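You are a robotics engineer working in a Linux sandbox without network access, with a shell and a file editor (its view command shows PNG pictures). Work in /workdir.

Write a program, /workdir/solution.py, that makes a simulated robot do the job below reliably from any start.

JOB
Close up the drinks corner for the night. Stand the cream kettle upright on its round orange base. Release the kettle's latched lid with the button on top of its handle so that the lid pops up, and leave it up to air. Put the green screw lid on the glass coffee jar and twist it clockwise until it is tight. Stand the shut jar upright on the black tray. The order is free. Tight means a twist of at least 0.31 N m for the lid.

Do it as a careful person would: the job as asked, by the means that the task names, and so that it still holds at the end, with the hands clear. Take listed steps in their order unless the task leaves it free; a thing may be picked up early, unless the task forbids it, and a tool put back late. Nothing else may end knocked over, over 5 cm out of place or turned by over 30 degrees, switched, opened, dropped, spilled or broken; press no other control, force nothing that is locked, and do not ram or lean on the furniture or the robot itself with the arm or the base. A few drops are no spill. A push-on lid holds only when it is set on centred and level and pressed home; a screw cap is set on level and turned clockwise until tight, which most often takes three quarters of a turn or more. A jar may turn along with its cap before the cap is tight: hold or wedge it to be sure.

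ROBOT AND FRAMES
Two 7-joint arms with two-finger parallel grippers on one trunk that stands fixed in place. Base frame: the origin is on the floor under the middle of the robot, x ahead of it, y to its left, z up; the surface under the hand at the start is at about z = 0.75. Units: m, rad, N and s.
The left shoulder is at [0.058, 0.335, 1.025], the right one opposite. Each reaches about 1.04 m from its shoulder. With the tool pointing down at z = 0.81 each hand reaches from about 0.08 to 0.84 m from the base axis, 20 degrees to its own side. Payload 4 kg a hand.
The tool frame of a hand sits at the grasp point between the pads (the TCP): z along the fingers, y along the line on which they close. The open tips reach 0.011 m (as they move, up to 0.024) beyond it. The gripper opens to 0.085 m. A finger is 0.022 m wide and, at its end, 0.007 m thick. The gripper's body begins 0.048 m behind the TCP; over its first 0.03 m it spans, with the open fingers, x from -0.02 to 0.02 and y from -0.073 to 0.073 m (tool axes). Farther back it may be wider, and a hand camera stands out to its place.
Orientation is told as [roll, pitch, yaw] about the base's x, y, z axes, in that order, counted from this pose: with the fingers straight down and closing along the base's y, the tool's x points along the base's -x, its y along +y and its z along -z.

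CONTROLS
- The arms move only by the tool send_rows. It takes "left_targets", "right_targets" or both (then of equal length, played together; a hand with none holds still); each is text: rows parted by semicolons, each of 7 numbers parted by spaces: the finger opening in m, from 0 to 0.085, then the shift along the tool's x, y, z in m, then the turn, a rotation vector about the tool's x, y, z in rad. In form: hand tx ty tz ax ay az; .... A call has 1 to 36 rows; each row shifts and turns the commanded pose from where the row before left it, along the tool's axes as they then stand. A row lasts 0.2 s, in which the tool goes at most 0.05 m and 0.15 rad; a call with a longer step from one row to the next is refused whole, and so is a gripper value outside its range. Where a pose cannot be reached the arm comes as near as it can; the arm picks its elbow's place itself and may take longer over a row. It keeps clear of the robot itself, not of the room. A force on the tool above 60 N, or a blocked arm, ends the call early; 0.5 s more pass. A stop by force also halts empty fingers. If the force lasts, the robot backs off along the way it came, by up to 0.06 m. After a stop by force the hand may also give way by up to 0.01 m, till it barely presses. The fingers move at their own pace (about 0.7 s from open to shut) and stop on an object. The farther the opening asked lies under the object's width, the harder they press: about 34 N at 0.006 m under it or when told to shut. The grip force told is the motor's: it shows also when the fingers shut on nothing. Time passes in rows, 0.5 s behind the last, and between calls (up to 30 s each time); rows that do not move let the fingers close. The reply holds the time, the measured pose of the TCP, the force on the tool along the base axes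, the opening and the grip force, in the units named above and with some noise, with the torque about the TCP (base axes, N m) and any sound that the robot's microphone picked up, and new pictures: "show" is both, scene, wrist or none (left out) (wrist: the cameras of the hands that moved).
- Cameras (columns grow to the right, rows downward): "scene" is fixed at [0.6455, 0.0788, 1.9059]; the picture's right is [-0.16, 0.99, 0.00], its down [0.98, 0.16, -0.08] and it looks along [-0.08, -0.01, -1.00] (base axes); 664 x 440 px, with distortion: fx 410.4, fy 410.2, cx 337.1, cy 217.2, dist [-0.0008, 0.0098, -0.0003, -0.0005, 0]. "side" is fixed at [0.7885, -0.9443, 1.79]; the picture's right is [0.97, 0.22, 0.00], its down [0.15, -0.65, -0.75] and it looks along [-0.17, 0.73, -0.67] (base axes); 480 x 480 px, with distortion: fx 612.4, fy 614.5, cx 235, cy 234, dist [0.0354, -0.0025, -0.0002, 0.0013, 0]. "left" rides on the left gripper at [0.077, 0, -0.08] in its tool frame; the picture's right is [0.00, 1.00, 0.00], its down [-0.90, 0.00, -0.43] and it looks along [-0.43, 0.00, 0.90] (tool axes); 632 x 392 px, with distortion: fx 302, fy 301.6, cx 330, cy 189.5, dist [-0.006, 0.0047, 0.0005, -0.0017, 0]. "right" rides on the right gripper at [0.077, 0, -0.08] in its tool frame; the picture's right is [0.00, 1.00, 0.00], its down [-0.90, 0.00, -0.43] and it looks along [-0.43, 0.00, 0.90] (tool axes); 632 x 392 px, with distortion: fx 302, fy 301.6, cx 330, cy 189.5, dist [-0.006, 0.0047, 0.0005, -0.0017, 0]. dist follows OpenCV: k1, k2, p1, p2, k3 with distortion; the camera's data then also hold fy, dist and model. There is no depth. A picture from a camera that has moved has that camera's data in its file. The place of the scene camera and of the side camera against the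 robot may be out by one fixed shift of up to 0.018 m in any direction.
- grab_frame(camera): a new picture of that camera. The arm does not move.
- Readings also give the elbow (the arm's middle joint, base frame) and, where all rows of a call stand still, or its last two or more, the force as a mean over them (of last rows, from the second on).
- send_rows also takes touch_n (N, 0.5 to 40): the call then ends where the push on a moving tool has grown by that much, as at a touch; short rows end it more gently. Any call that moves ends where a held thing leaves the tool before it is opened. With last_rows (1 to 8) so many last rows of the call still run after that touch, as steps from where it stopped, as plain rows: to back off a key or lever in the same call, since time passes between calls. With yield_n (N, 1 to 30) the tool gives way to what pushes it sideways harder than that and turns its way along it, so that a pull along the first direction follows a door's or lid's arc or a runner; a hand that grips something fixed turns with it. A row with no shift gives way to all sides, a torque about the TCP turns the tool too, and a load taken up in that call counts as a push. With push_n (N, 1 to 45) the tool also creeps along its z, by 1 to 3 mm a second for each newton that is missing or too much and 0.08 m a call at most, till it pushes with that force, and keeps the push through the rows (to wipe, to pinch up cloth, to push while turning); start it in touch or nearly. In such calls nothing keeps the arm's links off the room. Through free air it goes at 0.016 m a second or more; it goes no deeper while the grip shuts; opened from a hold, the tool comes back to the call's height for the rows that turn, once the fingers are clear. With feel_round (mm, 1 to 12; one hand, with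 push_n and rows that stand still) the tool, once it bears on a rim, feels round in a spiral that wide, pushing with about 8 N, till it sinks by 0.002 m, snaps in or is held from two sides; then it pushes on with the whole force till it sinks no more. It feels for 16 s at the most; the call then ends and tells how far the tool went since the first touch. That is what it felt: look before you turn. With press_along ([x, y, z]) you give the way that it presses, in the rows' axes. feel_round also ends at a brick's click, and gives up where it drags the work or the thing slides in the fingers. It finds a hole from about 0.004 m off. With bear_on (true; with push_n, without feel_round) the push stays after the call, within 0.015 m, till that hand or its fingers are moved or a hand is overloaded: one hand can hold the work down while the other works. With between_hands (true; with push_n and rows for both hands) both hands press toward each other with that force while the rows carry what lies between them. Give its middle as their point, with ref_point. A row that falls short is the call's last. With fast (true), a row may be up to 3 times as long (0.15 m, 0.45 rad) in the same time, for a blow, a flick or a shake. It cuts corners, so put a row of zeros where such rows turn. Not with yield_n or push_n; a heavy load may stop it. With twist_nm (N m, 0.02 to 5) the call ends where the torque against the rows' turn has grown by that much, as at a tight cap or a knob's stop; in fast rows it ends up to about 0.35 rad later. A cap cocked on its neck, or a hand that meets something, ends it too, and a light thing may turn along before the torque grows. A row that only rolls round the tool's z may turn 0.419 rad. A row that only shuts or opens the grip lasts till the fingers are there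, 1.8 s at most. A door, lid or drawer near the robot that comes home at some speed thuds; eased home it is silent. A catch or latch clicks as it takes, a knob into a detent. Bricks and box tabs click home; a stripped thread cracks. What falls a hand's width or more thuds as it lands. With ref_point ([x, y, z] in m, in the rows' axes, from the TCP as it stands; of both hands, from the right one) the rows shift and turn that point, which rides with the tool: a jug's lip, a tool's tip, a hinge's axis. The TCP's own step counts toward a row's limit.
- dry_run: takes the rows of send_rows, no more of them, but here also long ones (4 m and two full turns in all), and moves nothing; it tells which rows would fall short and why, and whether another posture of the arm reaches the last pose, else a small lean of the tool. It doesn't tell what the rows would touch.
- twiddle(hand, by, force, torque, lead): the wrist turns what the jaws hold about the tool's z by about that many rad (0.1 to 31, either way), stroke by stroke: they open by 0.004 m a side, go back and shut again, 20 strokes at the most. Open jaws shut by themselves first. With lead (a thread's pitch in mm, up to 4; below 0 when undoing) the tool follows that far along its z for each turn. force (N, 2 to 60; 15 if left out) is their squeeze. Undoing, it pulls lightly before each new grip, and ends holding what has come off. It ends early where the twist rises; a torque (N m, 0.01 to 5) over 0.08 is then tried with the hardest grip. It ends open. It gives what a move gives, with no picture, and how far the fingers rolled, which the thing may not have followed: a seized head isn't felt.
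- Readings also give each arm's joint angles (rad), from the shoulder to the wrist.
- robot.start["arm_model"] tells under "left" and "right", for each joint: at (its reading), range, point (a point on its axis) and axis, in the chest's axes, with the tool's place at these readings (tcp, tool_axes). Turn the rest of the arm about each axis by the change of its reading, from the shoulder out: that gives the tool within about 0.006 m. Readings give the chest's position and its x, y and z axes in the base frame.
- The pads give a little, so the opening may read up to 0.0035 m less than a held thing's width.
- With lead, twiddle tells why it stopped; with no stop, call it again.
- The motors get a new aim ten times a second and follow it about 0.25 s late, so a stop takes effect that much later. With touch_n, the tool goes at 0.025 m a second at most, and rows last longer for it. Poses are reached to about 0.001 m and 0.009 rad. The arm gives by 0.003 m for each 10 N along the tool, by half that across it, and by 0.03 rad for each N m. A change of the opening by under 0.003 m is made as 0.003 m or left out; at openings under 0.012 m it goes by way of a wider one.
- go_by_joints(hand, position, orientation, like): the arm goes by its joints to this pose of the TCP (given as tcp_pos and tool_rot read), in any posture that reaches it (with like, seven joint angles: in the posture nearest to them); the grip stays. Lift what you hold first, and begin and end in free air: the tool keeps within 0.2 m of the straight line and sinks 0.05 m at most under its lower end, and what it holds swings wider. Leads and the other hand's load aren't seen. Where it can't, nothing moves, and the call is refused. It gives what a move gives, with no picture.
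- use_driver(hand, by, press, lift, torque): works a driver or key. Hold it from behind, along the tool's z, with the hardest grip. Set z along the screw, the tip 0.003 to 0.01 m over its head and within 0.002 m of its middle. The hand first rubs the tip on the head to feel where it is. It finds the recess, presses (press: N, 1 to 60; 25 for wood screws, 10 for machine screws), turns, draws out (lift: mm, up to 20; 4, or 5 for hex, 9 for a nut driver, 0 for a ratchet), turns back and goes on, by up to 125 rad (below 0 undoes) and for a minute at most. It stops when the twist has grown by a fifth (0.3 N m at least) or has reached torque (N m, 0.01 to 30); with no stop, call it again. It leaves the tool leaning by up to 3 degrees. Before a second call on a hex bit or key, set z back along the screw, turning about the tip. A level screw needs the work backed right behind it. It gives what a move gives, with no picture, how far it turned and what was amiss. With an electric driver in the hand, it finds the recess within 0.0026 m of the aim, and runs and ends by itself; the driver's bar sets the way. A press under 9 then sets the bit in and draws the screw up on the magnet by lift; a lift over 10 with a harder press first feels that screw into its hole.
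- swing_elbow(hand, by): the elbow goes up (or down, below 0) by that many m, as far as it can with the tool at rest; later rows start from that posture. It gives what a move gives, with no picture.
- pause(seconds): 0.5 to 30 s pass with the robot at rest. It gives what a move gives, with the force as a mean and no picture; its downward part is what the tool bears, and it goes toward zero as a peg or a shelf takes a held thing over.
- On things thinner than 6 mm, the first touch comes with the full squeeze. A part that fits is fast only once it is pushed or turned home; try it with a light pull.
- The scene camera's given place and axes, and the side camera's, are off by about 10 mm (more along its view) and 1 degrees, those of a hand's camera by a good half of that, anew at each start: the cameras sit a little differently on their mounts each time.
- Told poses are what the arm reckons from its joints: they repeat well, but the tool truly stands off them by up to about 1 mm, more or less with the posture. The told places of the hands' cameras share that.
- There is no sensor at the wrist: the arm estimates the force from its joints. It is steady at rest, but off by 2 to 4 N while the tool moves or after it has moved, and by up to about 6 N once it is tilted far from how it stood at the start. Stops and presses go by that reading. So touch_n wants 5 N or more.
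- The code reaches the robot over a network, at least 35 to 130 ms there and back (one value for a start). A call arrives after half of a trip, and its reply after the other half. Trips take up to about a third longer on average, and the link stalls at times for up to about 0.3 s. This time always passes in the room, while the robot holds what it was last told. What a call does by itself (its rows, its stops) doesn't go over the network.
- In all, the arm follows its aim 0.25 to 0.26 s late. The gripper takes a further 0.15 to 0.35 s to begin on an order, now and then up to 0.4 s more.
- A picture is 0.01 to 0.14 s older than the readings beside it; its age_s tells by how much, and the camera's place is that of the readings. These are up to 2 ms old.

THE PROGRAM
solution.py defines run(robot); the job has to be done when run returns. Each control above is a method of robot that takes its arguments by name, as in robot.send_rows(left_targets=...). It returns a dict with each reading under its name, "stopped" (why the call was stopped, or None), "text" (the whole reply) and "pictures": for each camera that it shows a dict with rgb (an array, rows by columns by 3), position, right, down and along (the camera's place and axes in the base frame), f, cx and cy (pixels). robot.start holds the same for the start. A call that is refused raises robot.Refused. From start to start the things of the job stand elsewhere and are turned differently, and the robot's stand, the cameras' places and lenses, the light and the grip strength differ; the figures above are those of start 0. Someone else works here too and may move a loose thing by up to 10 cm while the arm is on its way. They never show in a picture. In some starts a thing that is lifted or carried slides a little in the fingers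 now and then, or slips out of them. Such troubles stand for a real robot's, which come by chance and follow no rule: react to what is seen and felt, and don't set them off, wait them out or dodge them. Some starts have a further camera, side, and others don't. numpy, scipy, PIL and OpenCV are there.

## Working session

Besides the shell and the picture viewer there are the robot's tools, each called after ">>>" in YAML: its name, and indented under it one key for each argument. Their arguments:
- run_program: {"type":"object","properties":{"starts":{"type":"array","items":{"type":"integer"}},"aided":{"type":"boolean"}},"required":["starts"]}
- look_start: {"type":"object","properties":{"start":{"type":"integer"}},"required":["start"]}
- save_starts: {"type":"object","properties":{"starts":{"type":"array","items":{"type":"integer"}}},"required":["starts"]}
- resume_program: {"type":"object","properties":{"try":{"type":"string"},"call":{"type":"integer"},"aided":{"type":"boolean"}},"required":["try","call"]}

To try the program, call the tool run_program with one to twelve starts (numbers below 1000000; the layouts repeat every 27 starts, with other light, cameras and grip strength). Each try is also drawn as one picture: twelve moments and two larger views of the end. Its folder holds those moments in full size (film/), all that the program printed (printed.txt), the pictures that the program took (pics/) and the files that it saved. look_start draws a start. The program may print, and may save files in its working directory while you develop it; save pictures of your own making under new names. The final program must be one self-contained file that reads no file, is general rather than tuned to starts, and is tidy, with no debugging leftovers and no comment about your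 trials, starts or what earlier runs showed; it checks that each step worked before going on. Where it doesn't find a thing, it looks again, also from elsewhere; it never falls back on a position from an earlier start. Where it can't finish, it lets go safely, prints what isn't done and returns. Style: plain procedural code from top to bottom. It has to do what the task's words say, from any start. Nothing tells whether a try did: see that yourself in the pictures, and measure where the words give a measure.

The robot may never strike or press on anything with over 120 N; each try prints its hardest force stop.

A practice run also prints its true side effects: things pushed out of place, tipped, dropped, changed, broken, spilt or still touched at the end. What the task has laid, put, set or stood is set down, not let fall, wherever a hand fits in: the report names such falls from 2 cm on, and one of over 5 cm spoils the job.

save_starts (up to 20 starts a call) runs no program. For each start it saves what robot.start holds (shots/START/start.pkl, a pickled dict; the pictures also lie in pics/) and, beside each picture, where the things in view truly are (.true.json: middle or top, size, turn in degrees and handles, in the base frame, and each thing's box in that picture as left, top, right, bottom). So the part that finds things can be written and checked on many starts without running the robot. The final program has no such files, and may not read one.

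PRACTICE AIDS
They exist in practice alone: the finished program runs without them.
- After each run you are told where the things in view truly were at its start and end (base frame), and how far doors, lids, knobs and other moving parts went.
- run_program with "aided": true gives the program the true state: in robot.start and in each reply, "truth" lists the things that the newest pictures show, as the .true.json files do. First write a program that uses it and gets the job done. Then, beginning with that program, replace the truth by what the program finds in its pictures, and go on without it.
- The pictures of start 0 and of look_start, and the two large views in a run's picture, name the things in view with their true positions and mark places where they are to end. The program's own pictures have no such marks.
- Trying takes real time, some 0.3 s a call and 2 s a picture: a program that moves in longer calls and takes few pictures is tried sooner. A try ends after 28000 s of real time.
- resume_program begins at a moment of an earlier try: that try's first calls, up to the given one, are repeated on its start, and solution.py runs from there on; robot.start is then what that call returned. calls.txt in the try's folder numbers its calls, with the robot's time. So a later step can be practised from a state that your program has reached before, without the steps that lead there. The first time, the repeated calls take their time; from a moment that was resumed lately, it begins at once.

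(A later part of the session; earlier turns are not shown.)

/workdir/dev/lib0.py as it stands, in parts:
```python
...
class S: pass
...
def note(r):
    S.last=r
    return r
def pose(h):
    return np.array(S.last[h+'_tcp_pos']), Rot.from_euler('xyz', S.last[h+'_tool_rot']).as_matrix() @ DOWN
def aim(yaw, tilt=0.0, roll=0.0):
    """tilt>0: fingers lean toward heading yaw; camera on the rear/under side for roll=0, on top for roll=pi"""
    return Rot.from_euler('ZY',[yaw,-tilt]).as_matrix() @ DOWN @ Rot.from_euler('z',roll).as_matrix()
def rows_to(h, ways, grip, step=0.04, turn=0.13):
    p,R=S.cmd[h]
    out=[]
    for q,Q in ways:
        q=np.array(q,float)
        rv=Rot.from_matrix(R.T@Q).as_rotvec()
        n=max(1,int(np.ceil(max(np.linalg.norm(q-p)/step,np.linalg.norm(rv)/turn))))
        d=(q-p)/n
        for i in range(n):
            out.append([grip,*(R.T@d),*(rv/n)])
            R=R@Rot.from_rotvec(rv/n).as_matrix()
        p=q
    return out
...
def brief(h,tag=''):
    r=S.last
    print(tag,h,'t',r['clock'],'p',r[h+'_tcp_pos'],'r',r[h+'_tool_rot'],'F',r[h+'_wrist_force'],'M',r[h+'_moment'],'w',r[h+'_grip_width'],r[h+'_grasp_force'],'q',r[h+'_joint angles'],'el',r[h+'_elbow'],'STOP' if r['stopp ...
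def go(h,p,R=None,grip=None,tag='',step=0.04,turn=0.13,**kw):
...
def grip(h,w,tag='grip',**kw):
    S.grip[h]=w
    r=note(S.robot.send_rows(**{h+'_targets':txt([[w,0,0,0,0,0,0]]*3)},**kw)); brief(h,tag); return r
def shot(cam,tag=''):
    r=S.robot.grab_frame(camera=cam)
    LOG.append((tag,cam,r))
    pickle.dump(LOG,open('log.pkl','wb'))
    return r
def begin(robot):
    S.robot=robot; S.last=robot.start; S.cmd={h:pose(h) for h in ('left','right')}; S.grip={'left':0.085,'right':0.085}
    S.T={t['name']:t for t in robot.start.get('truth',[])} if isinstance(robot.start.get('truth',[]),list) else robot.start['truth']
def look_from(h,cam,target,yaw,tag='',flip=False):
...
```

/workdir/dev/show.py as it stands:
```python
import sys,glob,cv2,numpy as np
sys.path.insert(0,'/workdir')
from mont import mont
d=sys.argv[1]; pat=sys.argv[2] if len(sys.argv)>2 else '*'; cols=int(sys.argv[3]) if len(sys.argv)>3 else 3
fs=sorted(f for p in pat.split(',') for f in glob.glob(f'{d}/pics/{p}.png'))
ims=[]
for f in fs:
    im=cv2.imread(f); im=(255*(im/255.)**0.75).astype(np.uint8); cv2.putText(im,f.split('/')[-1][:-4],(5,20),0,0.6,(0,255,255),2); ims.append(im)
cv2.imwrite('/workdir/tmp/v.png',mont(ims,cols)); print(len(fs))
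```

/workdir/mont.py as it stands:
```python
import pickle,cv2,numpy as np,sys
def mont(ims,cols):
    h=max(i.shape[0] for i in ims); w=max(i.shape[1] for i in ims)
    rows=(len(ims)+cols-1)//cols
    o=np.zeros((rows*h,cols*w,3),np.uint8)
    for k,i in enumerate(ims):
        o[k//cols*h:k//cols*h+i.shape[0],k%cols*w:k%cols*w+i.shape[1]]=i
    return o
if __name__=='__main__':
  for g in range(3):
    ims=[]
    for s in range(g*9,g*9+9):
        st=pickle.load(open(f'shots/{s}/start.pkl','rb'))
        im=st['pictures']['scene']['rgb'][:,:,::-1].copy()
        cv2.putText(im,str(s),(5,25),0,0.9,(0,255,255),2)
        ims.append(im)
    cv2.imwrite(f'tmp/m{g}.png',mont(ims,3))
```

View /workdir/tmp/v.png

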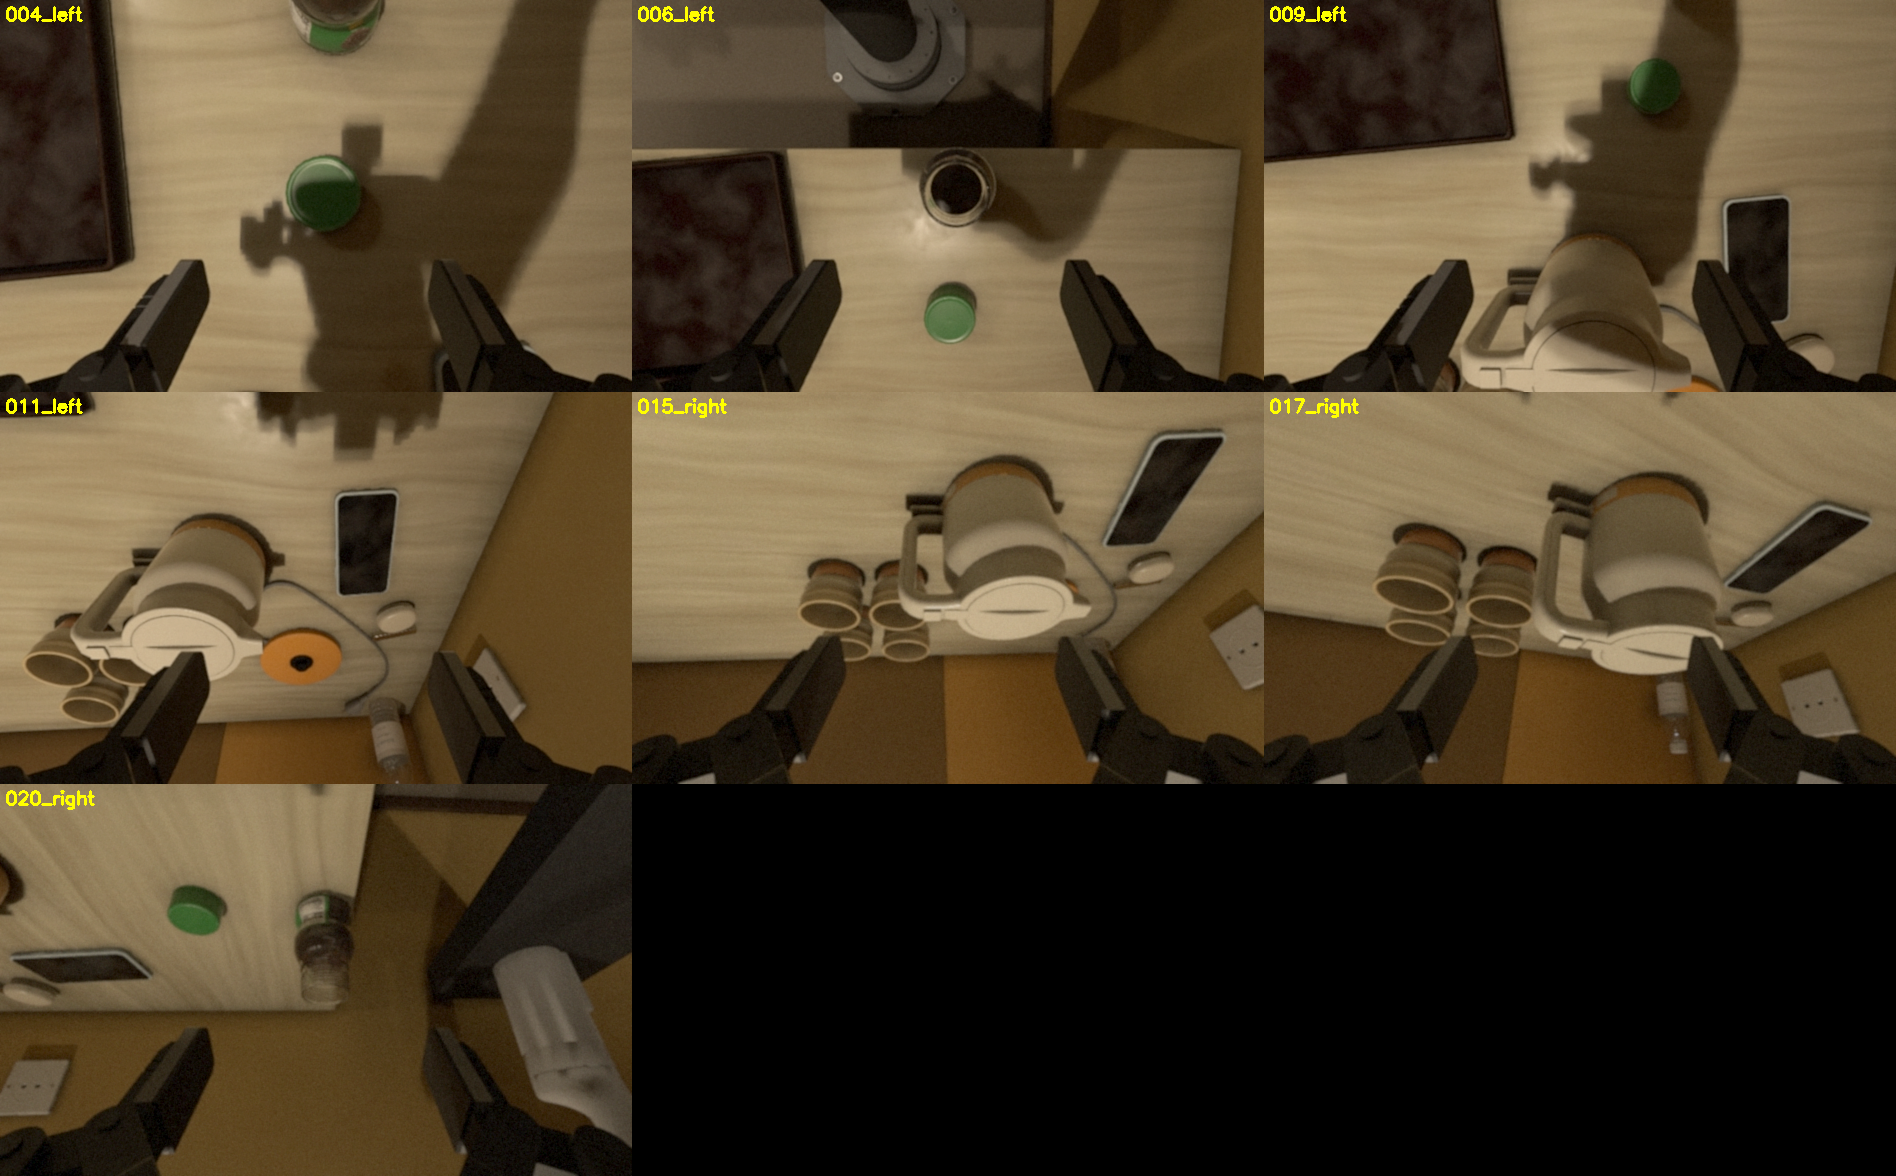

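```bash
cd /workdir; python3 - <<'E'
import re
s=open('dev/lib0.py').read()
s=s.replace("    p,R=S.cmd[h]\n    out=[]","    p,R=pose(h)\n    out=[]")
open('dev/lib0.py','w').write(s)
E
cat > dev/e2.py <<'E'
def run(robot):
    begin(robot)
    go('left',[0.35,0.3,1.25],tag='park')
    go('right',[0.55,0.0,1.0],aim(0,0.6))
    look_from('right',[0.54,0.11,0.86],[0.74,0.11,0.85],0,'kside')
    look_from('right',[0.56,0.09,0.82],[0.74,0.09,0.835],0,'kside2')
    go('right',[0.55,0.0,1.0],aim(0,0.6))
    go('right',[0.55,-0.1,1.0],aim(1.2,0.6))
    look_from('right',[0.72,-0.15,0.98],[0.74,0.08,0.86],1.5,'kback')
    look_from('right',[0.74,-0.03,1.04],[0.74,0.09,0.9],1.57,'ktop')
    go('right',[0.45,-0.05,1.0],aim(1.57,0.6))
    look_from('right',[0.383,0.04,0.84],[0.383,0.208,0.83],1.57,'jside')
    look_from('right',[0.52,0.04,0.82],[0.52,0.2,0.78],1.57,'lside')
    go('right',[0.45,-0.05,1.0],aim(1.57,0.6))
    go('right',[0.35,-0.35,1.1],aim(0),tag='park')
    go('left',[0.4,0.2,1.05],aim(0,0,1.57))
    go('left',[0.4,0.2,1.05],aim(0,0,3.14))
    go('left',[0.383,0.208,0.92],aim(0,0,3.14)); shot('left','jtop')
    go('left',[0.5,0.2,1.05],aim(0,0,3.14))
    go('left',[0.7,0.14,0.98],aim(0,0.5,3.14)); shot('left','ktop')
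    go('left',[0.88,0.25,0.96],aim(0,0.7,3.14)); shot('left','btop')
E
cat dev/lib0.py dev/e2.py > solution.py
```

```text
(no output)
```

>>> run_program:
  starts: [0]

```text
start 0: the program ran to its end; ended at 40 s after 28 calls; force stops 0; side effects: none; picture: runs/004_start0/film.png
truly, at the start (base frame, m): electric kettle middle [0.74, 0.123, 0.824], turned -90.0 degrees; kettle base top [0.933, 0.252, 0.766], turned -9.0 degrees; kettle lid middle [0.74, 0.14, 0.896], turned to 0.0 degrees (shut 0.0, open 80.0); coffee jar middle [0.383, 0.208, 0.804], turned 120.0 degrees; tea tray top [0.479, -0.115, 0.755], turned 96.0 degrees; desk light switch rocker middle [0.23, 0.484, 1.143], turned to 7.0 degrees (shut -7.0, open 7.0); leather tray middle [0.479, -0.115, 0.761], turned 96.0 degrees; lid middle [0.52, 0.2, 0.763], turned -90.0 degrees; kettle lid button middle [0.74, 0.067, 0.898], slid to -0.0 (shut 0.0, open 0.003)
truly, at the end (base frame, m): electric kettle middle [0.74, 0.123, 0.824], turned -90.0 degrees; kettle base top [0.933, 0.252, 0.766], turned -9.0 degrees; kettle lid middle [0.74, 0.14, 0.896], turned to 0.0 degrees (shut 0.0, open 80.0); coffee jar middle [0.383, 0.208, 0.804], turned 120.0 degrees; tea tray top [0.479, -0.115, 0.755], turned 96.0 degrees; lid middle [0.52, 0.2, 0.763], turned -90.0 degrees; kettle lid button middle [0.74, 0.067, 0.898], slid to -0.0 (shut 0.0, open 0.003); leather tray middle [0.479, -0.115, 0.761], turned 96.0 degrees
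truly, parts that move: kettle lid turns from 0 (shut) to 80 (open) degrees: 0 at the start, 0 to 0 on the way, 0 at the end; desk light switch rocker turns from -7 (shut) to 7 (open) degrees: 7 at the start, 7 to 7 on the way, 7 at the end; kettle lid button slides from 0 (shut) to 3 (open) mm: -0 at the start, -0 to -0 on the way, -0 at the end; kettle switch turns from 0 (shut) to 14 (open) degrees: -0 at the start, -0 to -0 on the way, -0 at the end; top desk drawer slides from 0 (shut) to 360 (open) mm: 0 at the start, 0 to 0 on the way, 0 at the end; earbud case lid turns from 0 (shut) to 100 (open) degrees: -0 at the start, -0 to -0 on the way, -0 at the end
 right t 18.6 p [0.3832, 0.1471, 0.8697] r [0.013, -1.063, 1.559] F [-2.1, 1.5, 0.5] M [0.13, -0.16, -0.28] w 0.0851 0.0 q [-0.119, 1.974, -1.941, 2.051, 2.025, 1.028, 2.902] el [0.445, -0.3899, 0.8652]  
lside right t 22.4 p [0.5202, 0.1511, 0.8296] r [0.002, -0.892, 1.569] F [-1.2, 1.4, 1.7] M [-0.41, -0.25, -0.13] w 0.0851 0.1 q [0.129, 1.033, -0.613, 1.576, 2.239, -0.382, 2.009] el [0.4181, -0.29, 1.243]  
 right t 24.4 p [0.4496, -0.049, 0.9999] r [-0.009, -0.599, 1.571] F [-1.7, 1.2, 0.0] M [0.01, -0.18, -0.03] w 0.0851 0.0 q [0.045, 0.346, -0.293, 1.798, 2.532, -0.899, 1.616] el [0.201, -0.3291, 1.4211]  
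park right t 28.7 p [0.3508, -0.3495, 1.1023] r [-0.002, 0.005, 0.004] F [-0.1, -0.5, 0.0] M [0.33, 0.01, -0.06] w 0.0851 0.1 q [-1.478, -0.093, -1.267, 1.696, 3.056, -1.478, 0.223] el [0.046, -0.2861, 1.443]  
 left t 31.8 p [0.3636, 0.249, 1.1848] r [0.033, 0.002, -0.548] F [-1.3, 1.4, -2.1] M [-0.18, -0.15, -0.02] w 0.0851 0.1 q [-0.942, 0.3, -1.663, 1.386, 0.34, 1.78, 3.037] el [0.1201, 0.4331, 1.4292] STOP stopped in row 6 (left hand): the arm was blocked (upper arm on something outside); the commanded pose is now the measured one
 left t 33.6 p [0.3634, 0.2319, 1.184] r [0.063, 0.002, -0.648] F [-2.8, -0.5, -1.2] M [0.13, -0.31, -0.08] w 0.0851 0.1 q [-0.848, 0.325, -1.679, 1.388, 0.393, 1.787, 3.035] el [0.1349, 0.434, 1.426] STOP stopped in row 3 (left hand): the arm was blocked; the commanded pose is now the measured one
 left t 35.4 p [0.3596, 0.2137, 1.1766] r [0.105, 0.007, -0.773] F [-1.4, 1.3, -0.3] M [-0.14, -0.13, -0.07] w 0.0851 0.1 q [-0.757, 0.353, -1.721, 1.421, 0.461, 1.782, 3.035] el [0.152, 0.4349, 1.4219] STOP stopped in row 3 (left hand): the arm was blocked (upper arm on something outside); the commanded pose is now the measured one
 left t 37.3 p [0.3622, 0.1978, 1.1743] r [0.12, 0.014, -0.885] F [-0.7, 1.3, -0.8] M [-0.18, -0.14, -0.05] w 0.0851 0.0 q [-0.642, 0.4, -1.73, 1.414, 0.525, 1.805, 3.042] el [0.1789, 0.4349, 1.4149] STOP stopped in row 3 (left hand): the arm was blocked; the commanded pose is now the measured one
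 left t 38.7 p [0.4195, 0.188, 1.1408] r [0.187, 0.091, -1.244] F [-1.1, 0.7, 0.4] M [-0.16, -0.06, 0.02] w 0.0851 0.1 q [-0.311, 0.784, -1.939, 1.421, 0.972, 2.051, 3.054] el [0.335, 0.433, 1.3268]  
 left t 39.5 p [0.4204, 0.1882, 1.1398] r [0.187, 0.09, -1.253] F [-1.2, 0.9, 0.0] M [-0.18, -0.08, -0.02] w 0.0851 0.0 q [-0.311, 0.785, -1.941, 1.422, 0.976, 2.049, 3.063] el [0.3349, 0.4331, 1.326]
```

```bash
cd /workdir; cut -c1-230 runs/004_start0/printed.txt | head -12; python3 dev/show.py runs/004_start0 '00[1-9]*,01*,020*' 3
```

```text
park left t 1.4 p [0.3491, 0.3, 1.2499] r [-0.002, -0.004, 0.0] F [-0.6, 1.3, 0.5] M [-0.08, -0.23, -0.1] w 0.0851 0.0 q [-0.576, 0.012, -0.679, 1.19, 0.007, 1.937, 3.04] el [0.057, 0.3359, 1.446]  
 right t 3.1 p [0.5502, 0.0001, 1.0008] r [-0.002, -0.601, -0.002] F [-0.7, 0.4, -0.5] M [0.01, -0.28, -0.05] w 0.0851 0.0 q [0.696, 0.452, -0.161, 1.616, 0.742, 0.789, 1.852] el [0.2031, -0.2168, 1.404]  
kside right t 4.8 p [0.6458, 0.1106, 0.8903] r [-0.004, -1.077, 0.005] F [-0.1, 0.5, 2.8] M [-0.21, 0.34, -0.27] w 0.0851 0.0 q [1.389, 1.063, 0.805, 1.531, 1.086, 0.281, 1.011] el [0.1341, 0.033, 1.2249]  
kside2 right t 6.0 p [0.662, 0.0901, 0.8623] r [0.017, -1.208, -0.016] F [0.4, 0.7, 1.7] M [-0.07, 0.34, -0.35] w 0.0851 0.1 q [1.538, 1.391, 1.19, 1.593, 1.089, 0.019, 0.654] el [0.083, 0.0849, 1.0939]  
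 right t 8.9 p [0.5504, -0.0005, 0.9997] r [0.0, -0.598, 0.002] F [0.9, 0.5, 1.0] M [0.01, 0.08, -0.08] w 0.0851 0.1 q [0.672, 0.454, -0.192, 1.618, 0.757, 0.791, 1.847] el [0.2068, -0.22, 1.404]  
 right t 11.8 p [0.5507, -0.1, 1.0015] r [-0.002, -0.607, 1.199] F [-1.0, 0.4, 0.7] M [-0.04, -0.05, 0.0] w 0.0851 0.1 q [-0.515, 1.325, -1.998, 1.686, 1.307, 1.346, 3.06] el [0.4069, -0.5431, 1.1331]  
kback right t 14.3 p [0.566, -0.0945, 0.9976] r [-0.005, -0.604, 1.227] F [-0.3, -0.5, -0.1] M [0.05, -0.18, -0.09] w 0.0851 0.1 q [-0.291, 1.592, -2.381, 1.632, 1.611, 1.778, 3.058] el [0.4581, -0.4668, 1.0211]  
ktop right t 15.2 p [0.5662, -0.0937, 0.9968] r [0.004, -0.599, 1.222] F [-0.6, 0.0, 0.5] M [-0.13, -0.18, -0.21] w 0.0851 0.2 q [-0.264, 1.611, -2.421, 1.625, 1.637, 1.824, 3.058] el [0.462, -0.456, 1.012]  
 right t 16.6 p [0.4499, -0.05, 0.9993] r [-0.009, -0.599, 1.576] F [-0.4, 0.9, 1.0] M [0.14, -0.05, -0.09] w 0.0851 0.1 q [-0.122, 1.651, -2.538, 1.789, 1.492, 1.934, 3.06] el [0.4749, -0.3982, 0.9941]  
jside right t 18.6 p [0.3832, 0.1471, 0.8697] r [0.013, -1.063, 1.559] F [-2.1, 1.5, 0.5] M [0.13, -0.16, -0.28] w 0.0851 0.0 q [-0.119, 1.974, -1.941, 2.051, 2.025, 1.028, 2.902] el [0.445, -0.3899, 0.8652]  
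lside right t 22.4 p [0.5202, 0.1511, 0.8296] r [0.002, -0.892, 1.569] F [-1.2, 1.4, 1.7] M [-0.41, -0.25, -0.13] w 0.0851 0.1 q [0.129, 1.033, -0.613, 1.576, 2.239, -0.382, 2.009] el [0.4181, -0.29, 1.243]  
 right t 24.4 p [0.4496, -0.049, 0.9999] r [-0.009, -0.599, 1.571] F [-1.7, 1.2, 0.0] M [0.01, -0.18, -0.03] w 0.0851 0.0 q [0.045, 0.346, -0.293, 1.798, 2.532, -0.899, 1.616] el [0.201, -0.3291, 1.4211]  
6
```

View /workdir/tmp/v.png

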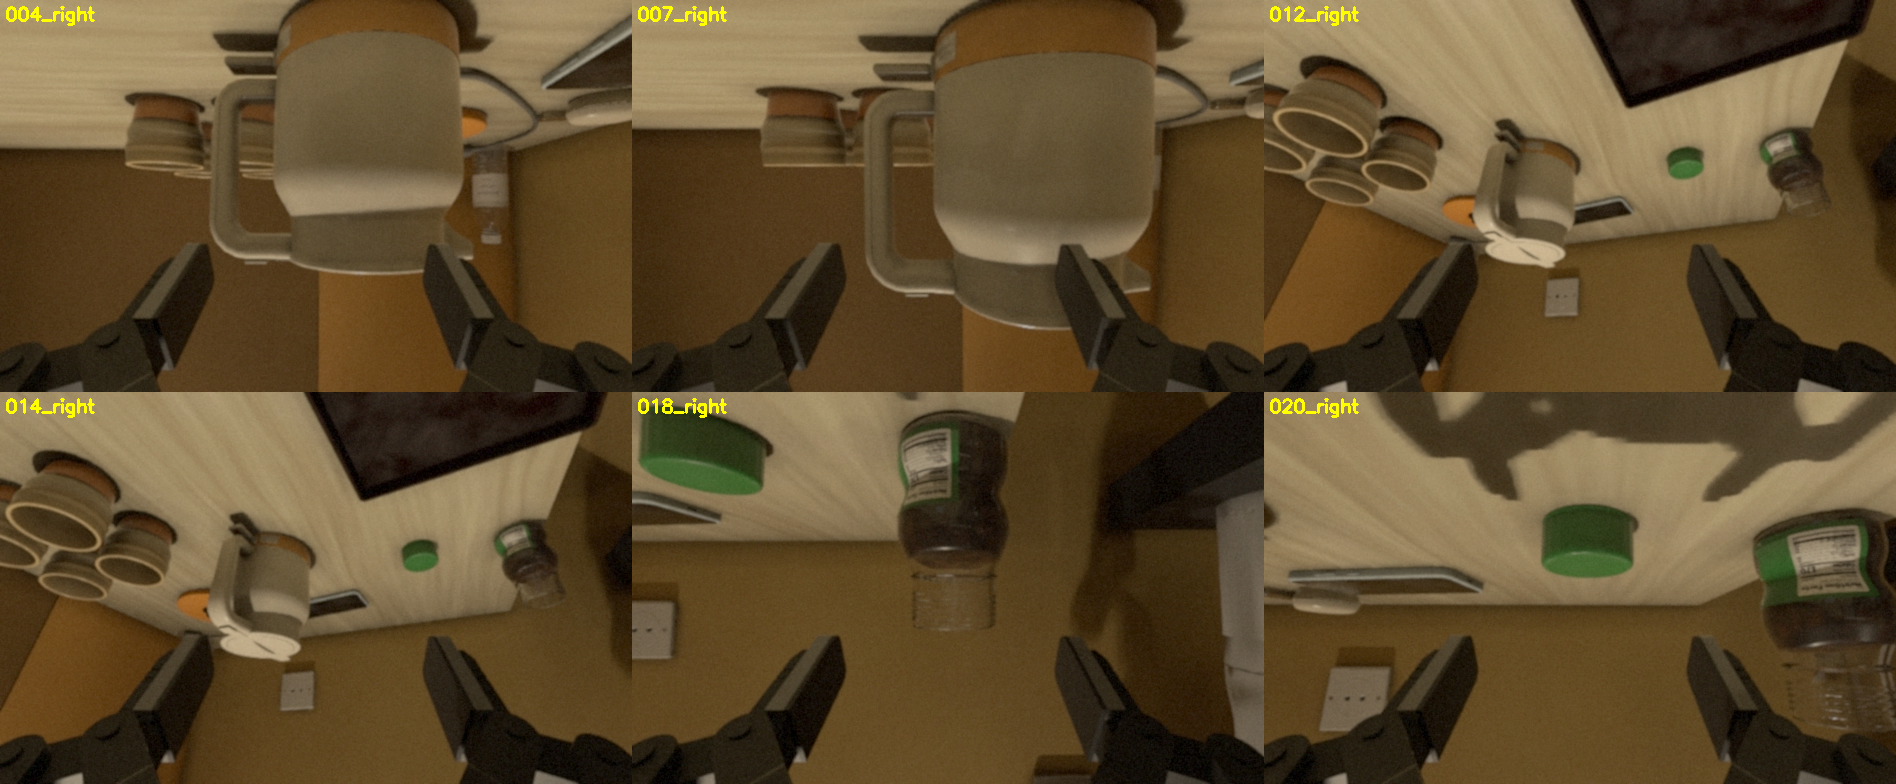

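```bash
cd /workdir; cat > dev/vt.py <<'E'
import json,cv2,numpy as np,pickle
def load(f):
    c=json.load(open(f+'.json')); c={k:(np.array(v) if isinstance(v,list) else v) for k,v in c.items()}
    c['rgb']=cv2.imread(f+'.png')[:,:,::-1].copy(); return c
def proj(c,P):
    d=np.asarray(P,float)-c['position']; z=d@c['along']; x=d@c['right']/z; y=d@c['down']/z
    k1,k2,p1,p2,k3=c['dist']; r2=x*x+y*y; g=1+r2*(k1+r2*(k2+r2*k3))
    return np.stack([c['f']*(x*g+2*p1*x*y+p2*(r2+2*x*x))+c['cx'],c['fy']*(y*g+p1*(r2+2*y*y)+2*p2*x*y)+c['cy']],-1)
def rect(c,o,u,v,ur,vr,res=0.00025,grid=0.01,gam=0.6):
    a=np.arange(ur[0],ur[1],res); b=np.arange(vr[1],vr[0],-res)
    P=np.array(o)+a[None,:,None]*np.array(u)+b[:,None,None]*np.array(v)
    m=proj(c,P).astype(np.float32); im=cv2.remap(c['rgb'][:,:,::-1].copy(),m[...,0],m[...,1],cv2.INTER_CUBIC)
    im=(255*(im/255.)**gam).astype(np.uint8)
    if grid:
        ov=im.copy()
        for x in np.arange(np.ceil(ur[0]/grid)*grid,ur[1],grid):
            i=int(round((x-ur[0])/res)); cv2.line(ov,(i,0),(i,len(b)),(255,255,0),1); cv2.putText(im,'%d'%round(x*1000),(i,10),0,0.35,(0,255,255),1)
        for y in np.arange(np.ceil(vr[0]/grid)*grid,vr[1],grid):
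            i=int(round((vr[1]-y)/res)); cv2.line(ov,(0,i),(len(a),i),(255,255,0),1); cv2.putText(im,'%d'%round(y*1000),(0,i),0,0.35,(0,255,255),1)
        im=cv2.addWeighted(im,0.8,ov,0.2,0)
    return im
E
cat > tmp/a.py <<'E'
import sys; sys.path[:0]=['.','dev']
from vt import *; from mont import mont
a=rect(load('runs/004_start0/pics/007_right'),[0.74,0.14,0.75],[0,-1,0],[0,0,1],(-0.09,0.12),(-0.02,0.17))
b=rect(load('runs/004_start0/pics/018_right'),[0.383,0.208,0.75],[1,0,0],[0,0,1],(-0.05,0.05),(-0.02,0.17))
c=rect(load('shots/26/pics/000_scene'),[0.651,0.129,0.896],[np.cos(1.484),np.sin(1.484),0],[-np.sin(1.484),np.cos(1.484),0],(-0.09,0.12),(-0.09,0.1),gam=1)
cv2.imwrite('tmp/v.png',np.hstack([a[:760],b[:760],c[:760]]))
E
python3 tmp/a.py
```

```text
(no output)
```

View /workdir/tmp/v.png

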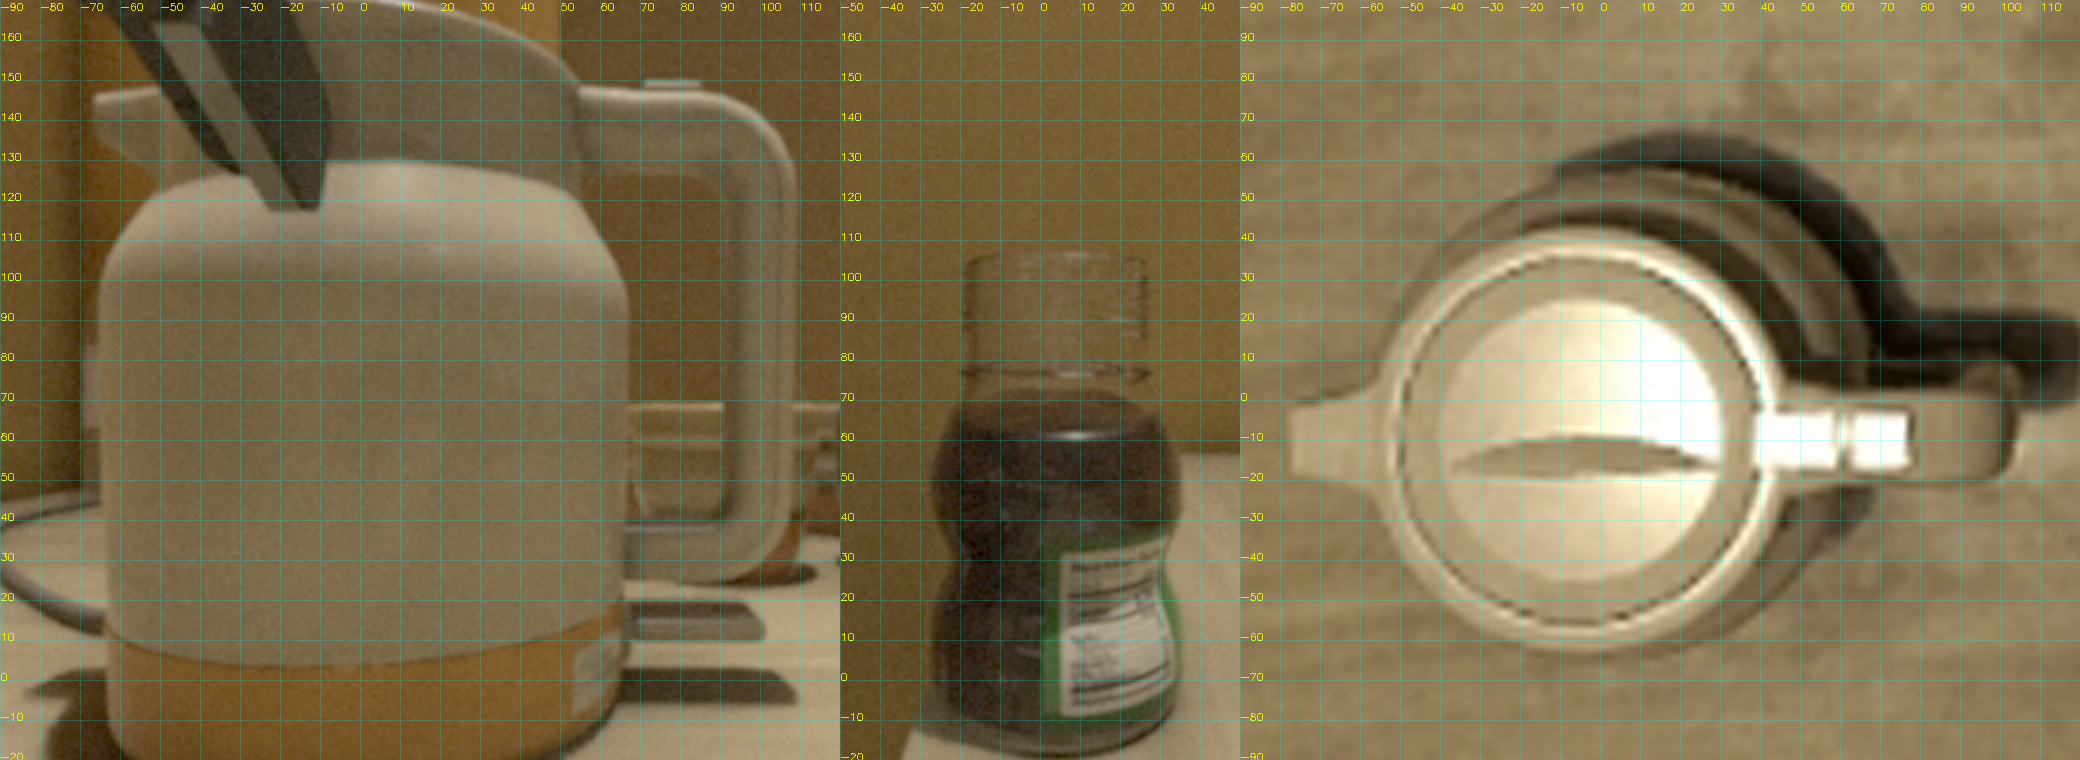

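```bash
cd /workdir; cat > dev/kin.py <<'E'
import numpy as np, pickle
from scipy.spatial.transform import Rotation as Rot
DOWN = np.diag([-1.0, 1.0, -1.0])
def skew(a): return np.array([[0,-a[2],a[1]],[a[2],0,-a[0]],[-a[1],a[0],0.]])
def mkarm(st,h):
    m=st['arm_model'][h]; C=np.array(st['chest axes']).T; c=np.array(st['chest position'])
    ax=np.array(m['axis'])@C.T; ax/=np.linalg.norm(ax,axis=1)[:,None]
    K=np.array([skew(a) for a in ax])
    return dict(at=np.array(m['at']),lim=np.array(m['range']),pt=np.array(m['point'])@C.T+c,ax=ax,K=K,K2=K@K,tcp=C@m['tcp']+c,R=C@np.array(m['tool_axes']).T)
def fk(A,q):
    d=q-A['at']; Rs=np.eye(3)+np.sin(d)[:,None,None]*A['K']+(1-np.cos(d))[:,None,None]*A['K2']
    R=np.eye(3); t=np.zeros(3); P=np.zeros((7,3)); W=np.zeros((7,3))
    for i in range(7):
        P[i]=R@A['pt'][i]+t; W[i]=R@A['ax'][i]
        R=R@Rs[i]; t=P[i]-R@A['pt'][i]
    p=R@A['tcp']+t
    return p,R@A['R'],P,W
def jac(p,P,W): return np.vstack([np.cross(W,p-P).T,W.T])
def track(A,q,p1,R1,n=30,w=np.ones(7),pull=0,rest=None):
    p0,R0,_,_=fk(A,q); rv=Rot.from_matrix(R1@R0.T).as_rotvec()
    for s in np.linspace(0,1,n+1)[1:]:
        pt=p0+s*(p1-p0); Rt=Rot.from_rotvec(rv*s).as_matrix()@R0
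        for it in range(2):
            p,R,P,W=fk(A,q); J=jac(p,P,W); e=np.r_[pt-p,Rot.from_matrix(Rt@R.T).as_rotvec()]
            Ji=(J*w).T@np.linalg.inv((J*w)@J.T+1e-5*np.eye(6))
            q=q+Ji@e
            if pull: q=q+(np.eye(7)-Ji@J)@(rest-q)*pull
    return q
E
cat > tmp/a.py <<'E'
import sys,re; sys.path[:0]=['.','dev']
from kin import *
np.set_printoptions(precision=2,suppress=True,linewidth=200)
st=pickle.load(open('shots/0/start.pkl','rb'))
for run in ['003','004']:
    q={h:np.array(st[h+'_joint angles']) for h in ('left','right')}
    for l in open(f'runs/{run}_start0/printed.txt'):
        m=re.search(r'(left|right) t (\S+) p (\[.*?\]) r (\[.*?\]).* q (\[.*?\]) el (\[.*?\])',l)
        if not m: continue
        h=m[1]; p,r,qq,el=[np.array(eval(m[i])) for i in (3,4,5,6)]
        A=mkarm(st,h); R=Rot.from_euler('xyz',r).as_matrix()@DOWN
        f=fk(A,qq)
        qp=track(A,q[h],p,R)
        print(h,m[2],'fkerr',np.round(np.linalg.norm(f[0]-p)*1000,1),'true',qq,'pred-true',qp-qq,'del',fk(A,qp)[2][3]-el)
        q[h]=qq
E
python3 tmp/a.py
```

```text
right 3.9 fkerr 0.6 true [-1.37  0.49 -1.89  1.71  0.46  1.59  2.59] pred-true [ 1.08 -0.54  1.7   0.02 -0.47 -0.14  0.65] del [-0.05  0.19  0.05]
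left 7.0 fkerr 0.5 true [-0.03  1.04 -0.62  0.94  0.35  1.69  2.68] pred-true [ 0.   -0.    0.01  0.   -0.   -0.    0.  ] del [-0. -0.  0.]
left 9.4 fkerr 0.7 true [-0.21  0.58 -0.76  1.58  0.23  1.42  2.56] pred-true [ 0.   -0.    0.01  0.   -0.   -0.    0.  ] del [-0. -0.  0.]
left 12.2 fkerr 0.5 true [ 0.24  1.11 -0.41  0.26  0.27  2.05  2.76] pred-true [-0.02  0.01 -0.19  0.01  0.16  0.   -0.03] del [ 0.    0.01 -0.  ]
left 14.1 fkerr 0.8 true [-0.02  0.5  -0.41  1.33  0.38  1.2   2.63] pred-true [ 0. -0.  0.  0. -0. -0.  0.] del [-0. -0.  0.]
left 18.3 fkerr 0.5 true [ 0.44 -0.2   0.36  1.71  0.06  1.63  3.06] pred-true [-0.86  0.02 -0.66 -0.02 -0.12  0.    0.21] del [ 0.   -0.07  0.  ]
right 21.4 fkerr 0.6 true [ 0.31  0.85 -0.94  1.14  1.06  1.18  1.97] pred-true [ 0.  0. -0.  0.  0. -0. -0.] del [ 0. -0. -0.]
right 22.8 fkerr 0.5 true [ 0.13  0.87 -0.98  1.34  1.16  0.93  2.21] pred-true [-0.    0.   -0.01  0.    0.01  0.   -0.  ] del [ 0. -0. -0.]
right 25.6 fkerr 0.7 true [-0.2   1.27 -1.83  1.83  1.23  1.13  3.06] pred-true [-0.05 -0.22  0.24 -0.   -0.25 -0.27  0.17] del [-0.04 -0.01  0.09]
left 1.4 fkerr 0.7 true [-0.58  0.01 -0.68  1.19  0.01  1.94  3.04] pred-true [-0.02 -0.   -0.01  0.   -0.    0.    0.  ] del [-0.  0. -0.]
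right 3.1 fkerr 0.9 true [ 0.7   0.45 -0.16  1.62  0.74  0.79  1.85] pred-true [-0.07  0.01 -0.1  -0.    0.06  0.03 -0.04] del [ 0.01 -0.01 -0.  ]
right 4.8 fkerr 1.7 true [1.39 1.06 0.81 1.53 1.09 0.28 1.01] pred-true [-0.26 -0.12 -0.5  -0.02  0.45  0.33 -0.2 ] del [ 0.08 -0.06  0.05]
right 6.0 fkerr 0.6 true [1.54 1.39 1.19 1.59 1.09 0.02 0.65] pred-true [ 0.    0.    0.    0.   -0.02 -0.    0.02] del [-0. -0. -0.]
right 8.9 fkerr 0.5 true [ 0.67  0.45 -0.19  1.62  0.76  0.79  1.85] pred-true [ 0.19 -0.01  0.28  0.01 -0.17 -0.07  0.13] del [-0.03  0.02  0.  ]
right 11.8 fkerr 0.8 true [-0.52  1.32 -2.    1.69  1.31  1.35  3.06] pred-true [-0.06 -0.61  0.76 -0.   -0.93 -0.62  0.66] del [-0.12  0.06  0.21]
right 14.3 fkerr 0.6 true [-0.29  1.59 -2.38  1.63  1.61  1.78  3.06] pred-true [-0.19 -0.25  0.39 -0.01 -0.3  -0.42  0.07] del [-0.04 -0.07  0.11]
right 15.2 fkerr 0.6 true [-0.26  1.61 -2.42  1.62  1.64  1.82  3.06] pred-true [-0.02 -0.02  0.04 -0.   -0.03 -0.04  0.  ] del [-0.   -0.01  0.01]
right 16.6 fkerr 0.8 true [-0.12  1.65 -2.54  1.79  1.49  1.93  3.06] pred-true [-0.05 -0.04  0.08 -0.   -0.04 -0.09  0.02] del [-0.   -0.02  0.02]
right 18.6 fkerr 0.7 true [-0.12  1.97 -1.94  2.05  2.02  1.03  2.9 ] pred-true [ 0.22  0.26 -0.43  0.01  0.07  0.39  0.19] del [-0.05  0.08 -0.1 ]
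right 22.4 fkerr 0.8 true [ 0.13  1.03 -0.61  1.58  2.24 -0.38  2.01] pred-true [-0.21  0.84 -1.34 -0.01 -0.52  1.44  1.34] del [ 0.04 -0.09 -0.34]
right 24.4 fkerr 0.8 true [ 0.04  0.35 -0.29  1.8   2.53 -0.9   1.62] pred-true [-0.02  0.   -0.02 -0.    0.01  0.   -0.01] del [ 0. -0. -0.]
right 28.7 fkerr 0.3 true [-1.48 -0.09 -1.27  1.7   3.06 -1.48  0.22] pred-true [ 1.4   0.05  1.26  0.03  0.09  0.01 -0.15] del [-0.01 -0.05  0.  ]
left 31.8 fkerr 1.0 true [-0.94  0.3  -1.66  1.39  0.34  1.78  3.04] pred-true [ 0.47 -0.27  0.88  0.01 -0.28 -0.06  0.35] del [-0.06 -0.09  0.02]
left 33.6 fkerr 0.8 true [-0.85  0.33 -1.68  1.39  0.39  1.79  3.04] pred-true [-0.01 -0.03  0.03 -0.   -0.03 -0.01  0.03] del [-0.01 -0.01  0.  ]
left 35.4 fkerr 0.6 true [-0.76  0.35 -1.72  1.42  0.46  1.78  3.04] pred-true [-0.02 -0.04  0.04 -0.   -0.03 -0.02  0.04] del [-0.01 -0.01  0.  ]
left 37.3 fkerr 0.4 true [-0.64  0.4  -1.73  1.41  0.53  1.8   3.04] pred-true [-0.02 -0.03  0.04 -0.   -0.03 -0.02  0.04] del [-0.01 -0.01  0.  ]
left 38.7 fkerr 0.5 true [-0.31  0.78 -1.94  1.42  0.97  2.05  3.05] pred-true [-0.11 -0.25  0.31 -0.   -0.23 -0.25  0.25] del [-0.09 -0.01  0.06]
left 39.5 fkerr 0.9 true [-0.31  0.79 -1.94  1.42  0.98  2.05  3.06] pred-true [-0.  0. -0.  0. -0.  0. -0.] del [ 0.  0. -0.]
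```

```bash
cd /workdir; cat >> dev/kin.py <<'E'
def solve(A,q,pt,Rt,bias=None,n=60):
    q=np.array(q,float)
    for it in range(n):
        p,R,P,W=fk(A,q); J=jac(p,P,W); e=np.r_[pt-p,Rot.from_matrix(Rt@R.T).as_rotvec()]
        Ji=J.T@np.linalg.inv(J@J.T+1e-4*np.eye(6)); dq=Ji@e
        if bias is not None and it<n-8:
            g=np.zeros(7); g[2]=bias-q[2]; dq=dq+(np.eye(7)-Ji@J)@g
        q=q+dq*min(1,0.3/(np.abs(dq).max()+1e-9))
    q=(q+np.pi)%(2*np.pi)-np.pi
    return q,np.linalg.norm(e[:3])+0.2*np.linalg.norm(e[3:])
def posture(A,h,p,R,bias=0.0,flip=False):
    w=p-0.309*R[:,2]-A['pt'][1]; hd=np.arctan2(w[1],w[0]); best=None
    for q7 in (0,2,-2):
      for q5 in ((0,1,-1) if not flip else (2.5,-2.5)):
        q,e=solve(A,[-hd if h=='left' else hd,0.6,bias,1.4,q5,-1.0 if flip else 1.2,q7],p,R,bias,30)
        m=np.min(np.minimum(q-A['lim'][:,0],A['lim'][:,1]-q))
        sc=e*100-min(m,0.3)+(5 if (q[5]<0)!=flip else 0)
        if best is None or sc<best[0]: best=(sc,q,e,m)
        if e<1e-3 and m>0.05 and (q[5]<0)==flip: return q,e,m
    return best[1:]
E
cat >> dev/lib0.py <<'E'
def jump(h,p,R,bias=0.0,flip=False,tag='jump'):
    A=mkarm(S.robot.start,h) if 'arm_model' in S.robot.start else S.arms[h]
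    q,e,m=posture(A,h,np.array(p,float),R,bias,flip)
    print('plan',np.round(q,2),round(e,4),round(m,2))
    r=note(S.robot.go_by_joints(hand=h,position=[float(v) for v in p],orientation=[float(v) for v in Rot.from_matrix(R@DOWN).as_euler('xyz')],like=[float(v) for v in q]))
    S.cmd[h]=(np.array(p,float),R); brief(h,tag); return r
def tr(r=None,names=('electric kettle','kettle lid','kettle base')):
    r=r or S.last
    for t in r.get('truth',[]):
        S.T[t['name']]=t
        if t['name'] in names: print('   T',t['name'],t.get('centre',t.get('top')),'yaw',t.get('yaw'),'tilt',t.get('tilt'),t.get('foot_top_z'),t.get('now'),t.get('pivot'))
E
cat > dev/e3.py <<'E'
def run(robot):
    begin(robot)
    r=jump('left',[0.45,0.2,1.0],aim(0,0,np.pi)); print(r['text'][:200])
    r=jump('right',[0.45,-0.02,1.06],aim(1.57,1.75,np.pi)); shot('right','hand')
    grip('left',0.053); shot('right','hand')
    print(robot.dry_run(left_targets='0.05 0 0 0.05 0 0 0; 0.05 0.6 0 0 0 0 0'))
    go('left',[0.45,0.2,1.0],aim(1.57,0,np.pi)); shot('right','hand')
    grip('left',0.0); shot('right','hand'); shot('left','shut')
    grip('left',0.085); shot('right','hand')
E
cat dev/kin.py dev/lib0.py dev/e3.py > solution.py
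```

```text
(no output)
```

>>> run_program:
  starts: [0]

```text
start 0: the program crashed; ended at 10 s after 2 calls; force stops 0; side effects: none; picture: runs/005_start0/film.png
truly, at the start (base frame, m): electric kettle middle [0.74, 0.123, 0.824], turned -90.0 degrees; kettle base top [0.933, 0.252, 0.766], turned -9.0 degrees; kettle lid middle [0.74, 0.14, 0.896], turned to 0.0 degrees (shut 0.0, open 80.0); coffee jar middle [0.383, 0.208, 0.804], turned 120.0 degrees; tea tray top [0.479, -0.115, 0.755], turned 96.0 degrees; desk light switch rocker middle [0.23, 0.484, 1.143], turned to 7.0 degrees (shut -7.0, open 7.0); leather tray middle [0.479, -0.115, 0.761], turned 96.0 degrees; lid middle [0.52, 0.2, 0.763], turned -90.0 degrees; kettle lid button middle [0.74, 0.067, 0.898], slid to -0.0 (shut 0.0, open 0.003)
truly, at the end (base frame, m): electric kettle middle [0.74, 0.123, 0.824], turned -90.0 degrees; kettle base top [0.933, 0.252, 0.766], turned -9.0 degrees; kettle lid middle [0.74, 0.14, 0.896], turned to 0.0 degrees (shut 0.0, open 80.0); coffee jar middle [0.383, 0.208, 0.804], turned 120.0 degrees; tea tray top [0.479, -0.115, 0.755], turned 96.0 degrees; lid middle [0.52, 0.2, 0.763], turned -90.0 degrees; kettle lid button middle [0.74, 0.067, 0.898], slid to -0.0 (shut 0.0, open 0.003); leather tray middle [0.479, -0.115, 0.761], turned 96.0 degrees; mobile phone middle [0.713, 0.329, 0.755], turned -84.0 degrees; desk light switch rocker middle [0.23, 0.484, 1.143], turned to 7.0 degrees (shut -7.0, open 7.0); kettle switch middle [0.74, 0.061, 0.765], turned to -0.0 degrees (shut 0.0, open 14.0)
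truly, parts that move: kettle lid turns from 0 (shut) to 80 (open) degrees: 0 at the start, 0 to 0 on the way, 0 at the end; desk light switch rocker turns from -7 (shut) to 7 (open) degrees: 7 at the start, 7 to 7 on the way, 7 at the end; kettle lid button slides from 0 (shut) to 3 (open) mm: -0 at the start, -0 to -0 on the way, -0 at the end; kettle switch turns from 0 (shut) to 14 (open) degrees: -0 at the start, -0 to -0 on the way, -0 at the end
plan [ 0.32  0.29  0.    1.67 -0.    1.18 -0.32] 0.0 0.86
jump left t 9.9 p [0.45, 0.1997, 1.0] r [0.002, 0.0, 3.136] F [-1.6, 1.1, -0.3] M [-0.07, -0.27, 0.08] w 0.0851 0.0 q [0.304, 0.29, -0.017, 1.667, 0.003, 1.185, -0.318] el [0.176, 0.2989, 1.428]  
clock: 9.9
left_tcp_pos: [0.45, 0.1997, 1.0]
left_tool_rot: [0.002, 0.0, 3.136]
left_wrist_force: [-1.6, 1.1, -0.3]
left_moment: [-0.07, -0.27, 0.08]
left_grip_width: 0.0851
left_grasp_force: 0.0
left
plan [ 0.01  0.83 -0.    2.06 -1.63  1.74  2.88] 0.0 0.17
Traceback (most recent call last):
  File "solution.py", line 123, in run
    r=jump('right',[0.45,-0.02,1.06],aim(1.57,1.75,np.pi)); shot('right','hand')
  File "solution.py", line 113, in jump
    r=note(S.robot.go_by_joints(hand=h,position=[float(v) for v in p],orientation=[float(v) for v in Rot.from_matrix(R@DOWN).as_euler('xyz')],like=[float(v) for v in q]))
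           ~~~~~~~~~~~~~~~~~~~~^^^^^^^^^^^^^^^^^^^^^^^^^^^^^^^^^^^^^^^^^^^^^^^^^^^^^^^^^^^^^^^^^^^^^^^^^^^^^^^^^^^^^^^^^^^^^^^^^^^^^^^^^^^^^^^^^^^^^^^^^^^^^^^^^^^^^^^^^^
Refused: it found no way there; nothing moved
```

```bash
cd /workdir; cat > dev/e3.py <<'E'
def run(robot):
    begin(robot)
    r=jump('left',[0.45,0.2,0.92],aim(0,0,np.pi))
    jump('right',[0.45,-0.1,1.0],aim(0.7,0.6,np.pi))
    go('right',[0.45,-0.05,0.94],aim(1.45,1.55,np.pi)); shot('right','hand'); shot('side')
    go('right',[0.45,-0.0,0.95],aim(1.57,1.9,np.pi)); shot('right','hand')
    grip('left',0.053); shot('right','hand')
    print(robot.dry_run(left_targets='0.05 0 0 0.05 0 0 0; 0.05 0.6 0 0 0 0 0'))
    go('left',[0.45,0.2,0.92],aim(1.57,0,np.pi)); shot('right','hand')
    grip('left',0.0); shot('right','hand'); shot('left','shut')
    grip('left',0.085); shot('right','hand')
E
cat dev/kin.py dev/lib0.py dev/e3.py > solution.py
```

```text
(no output)
```

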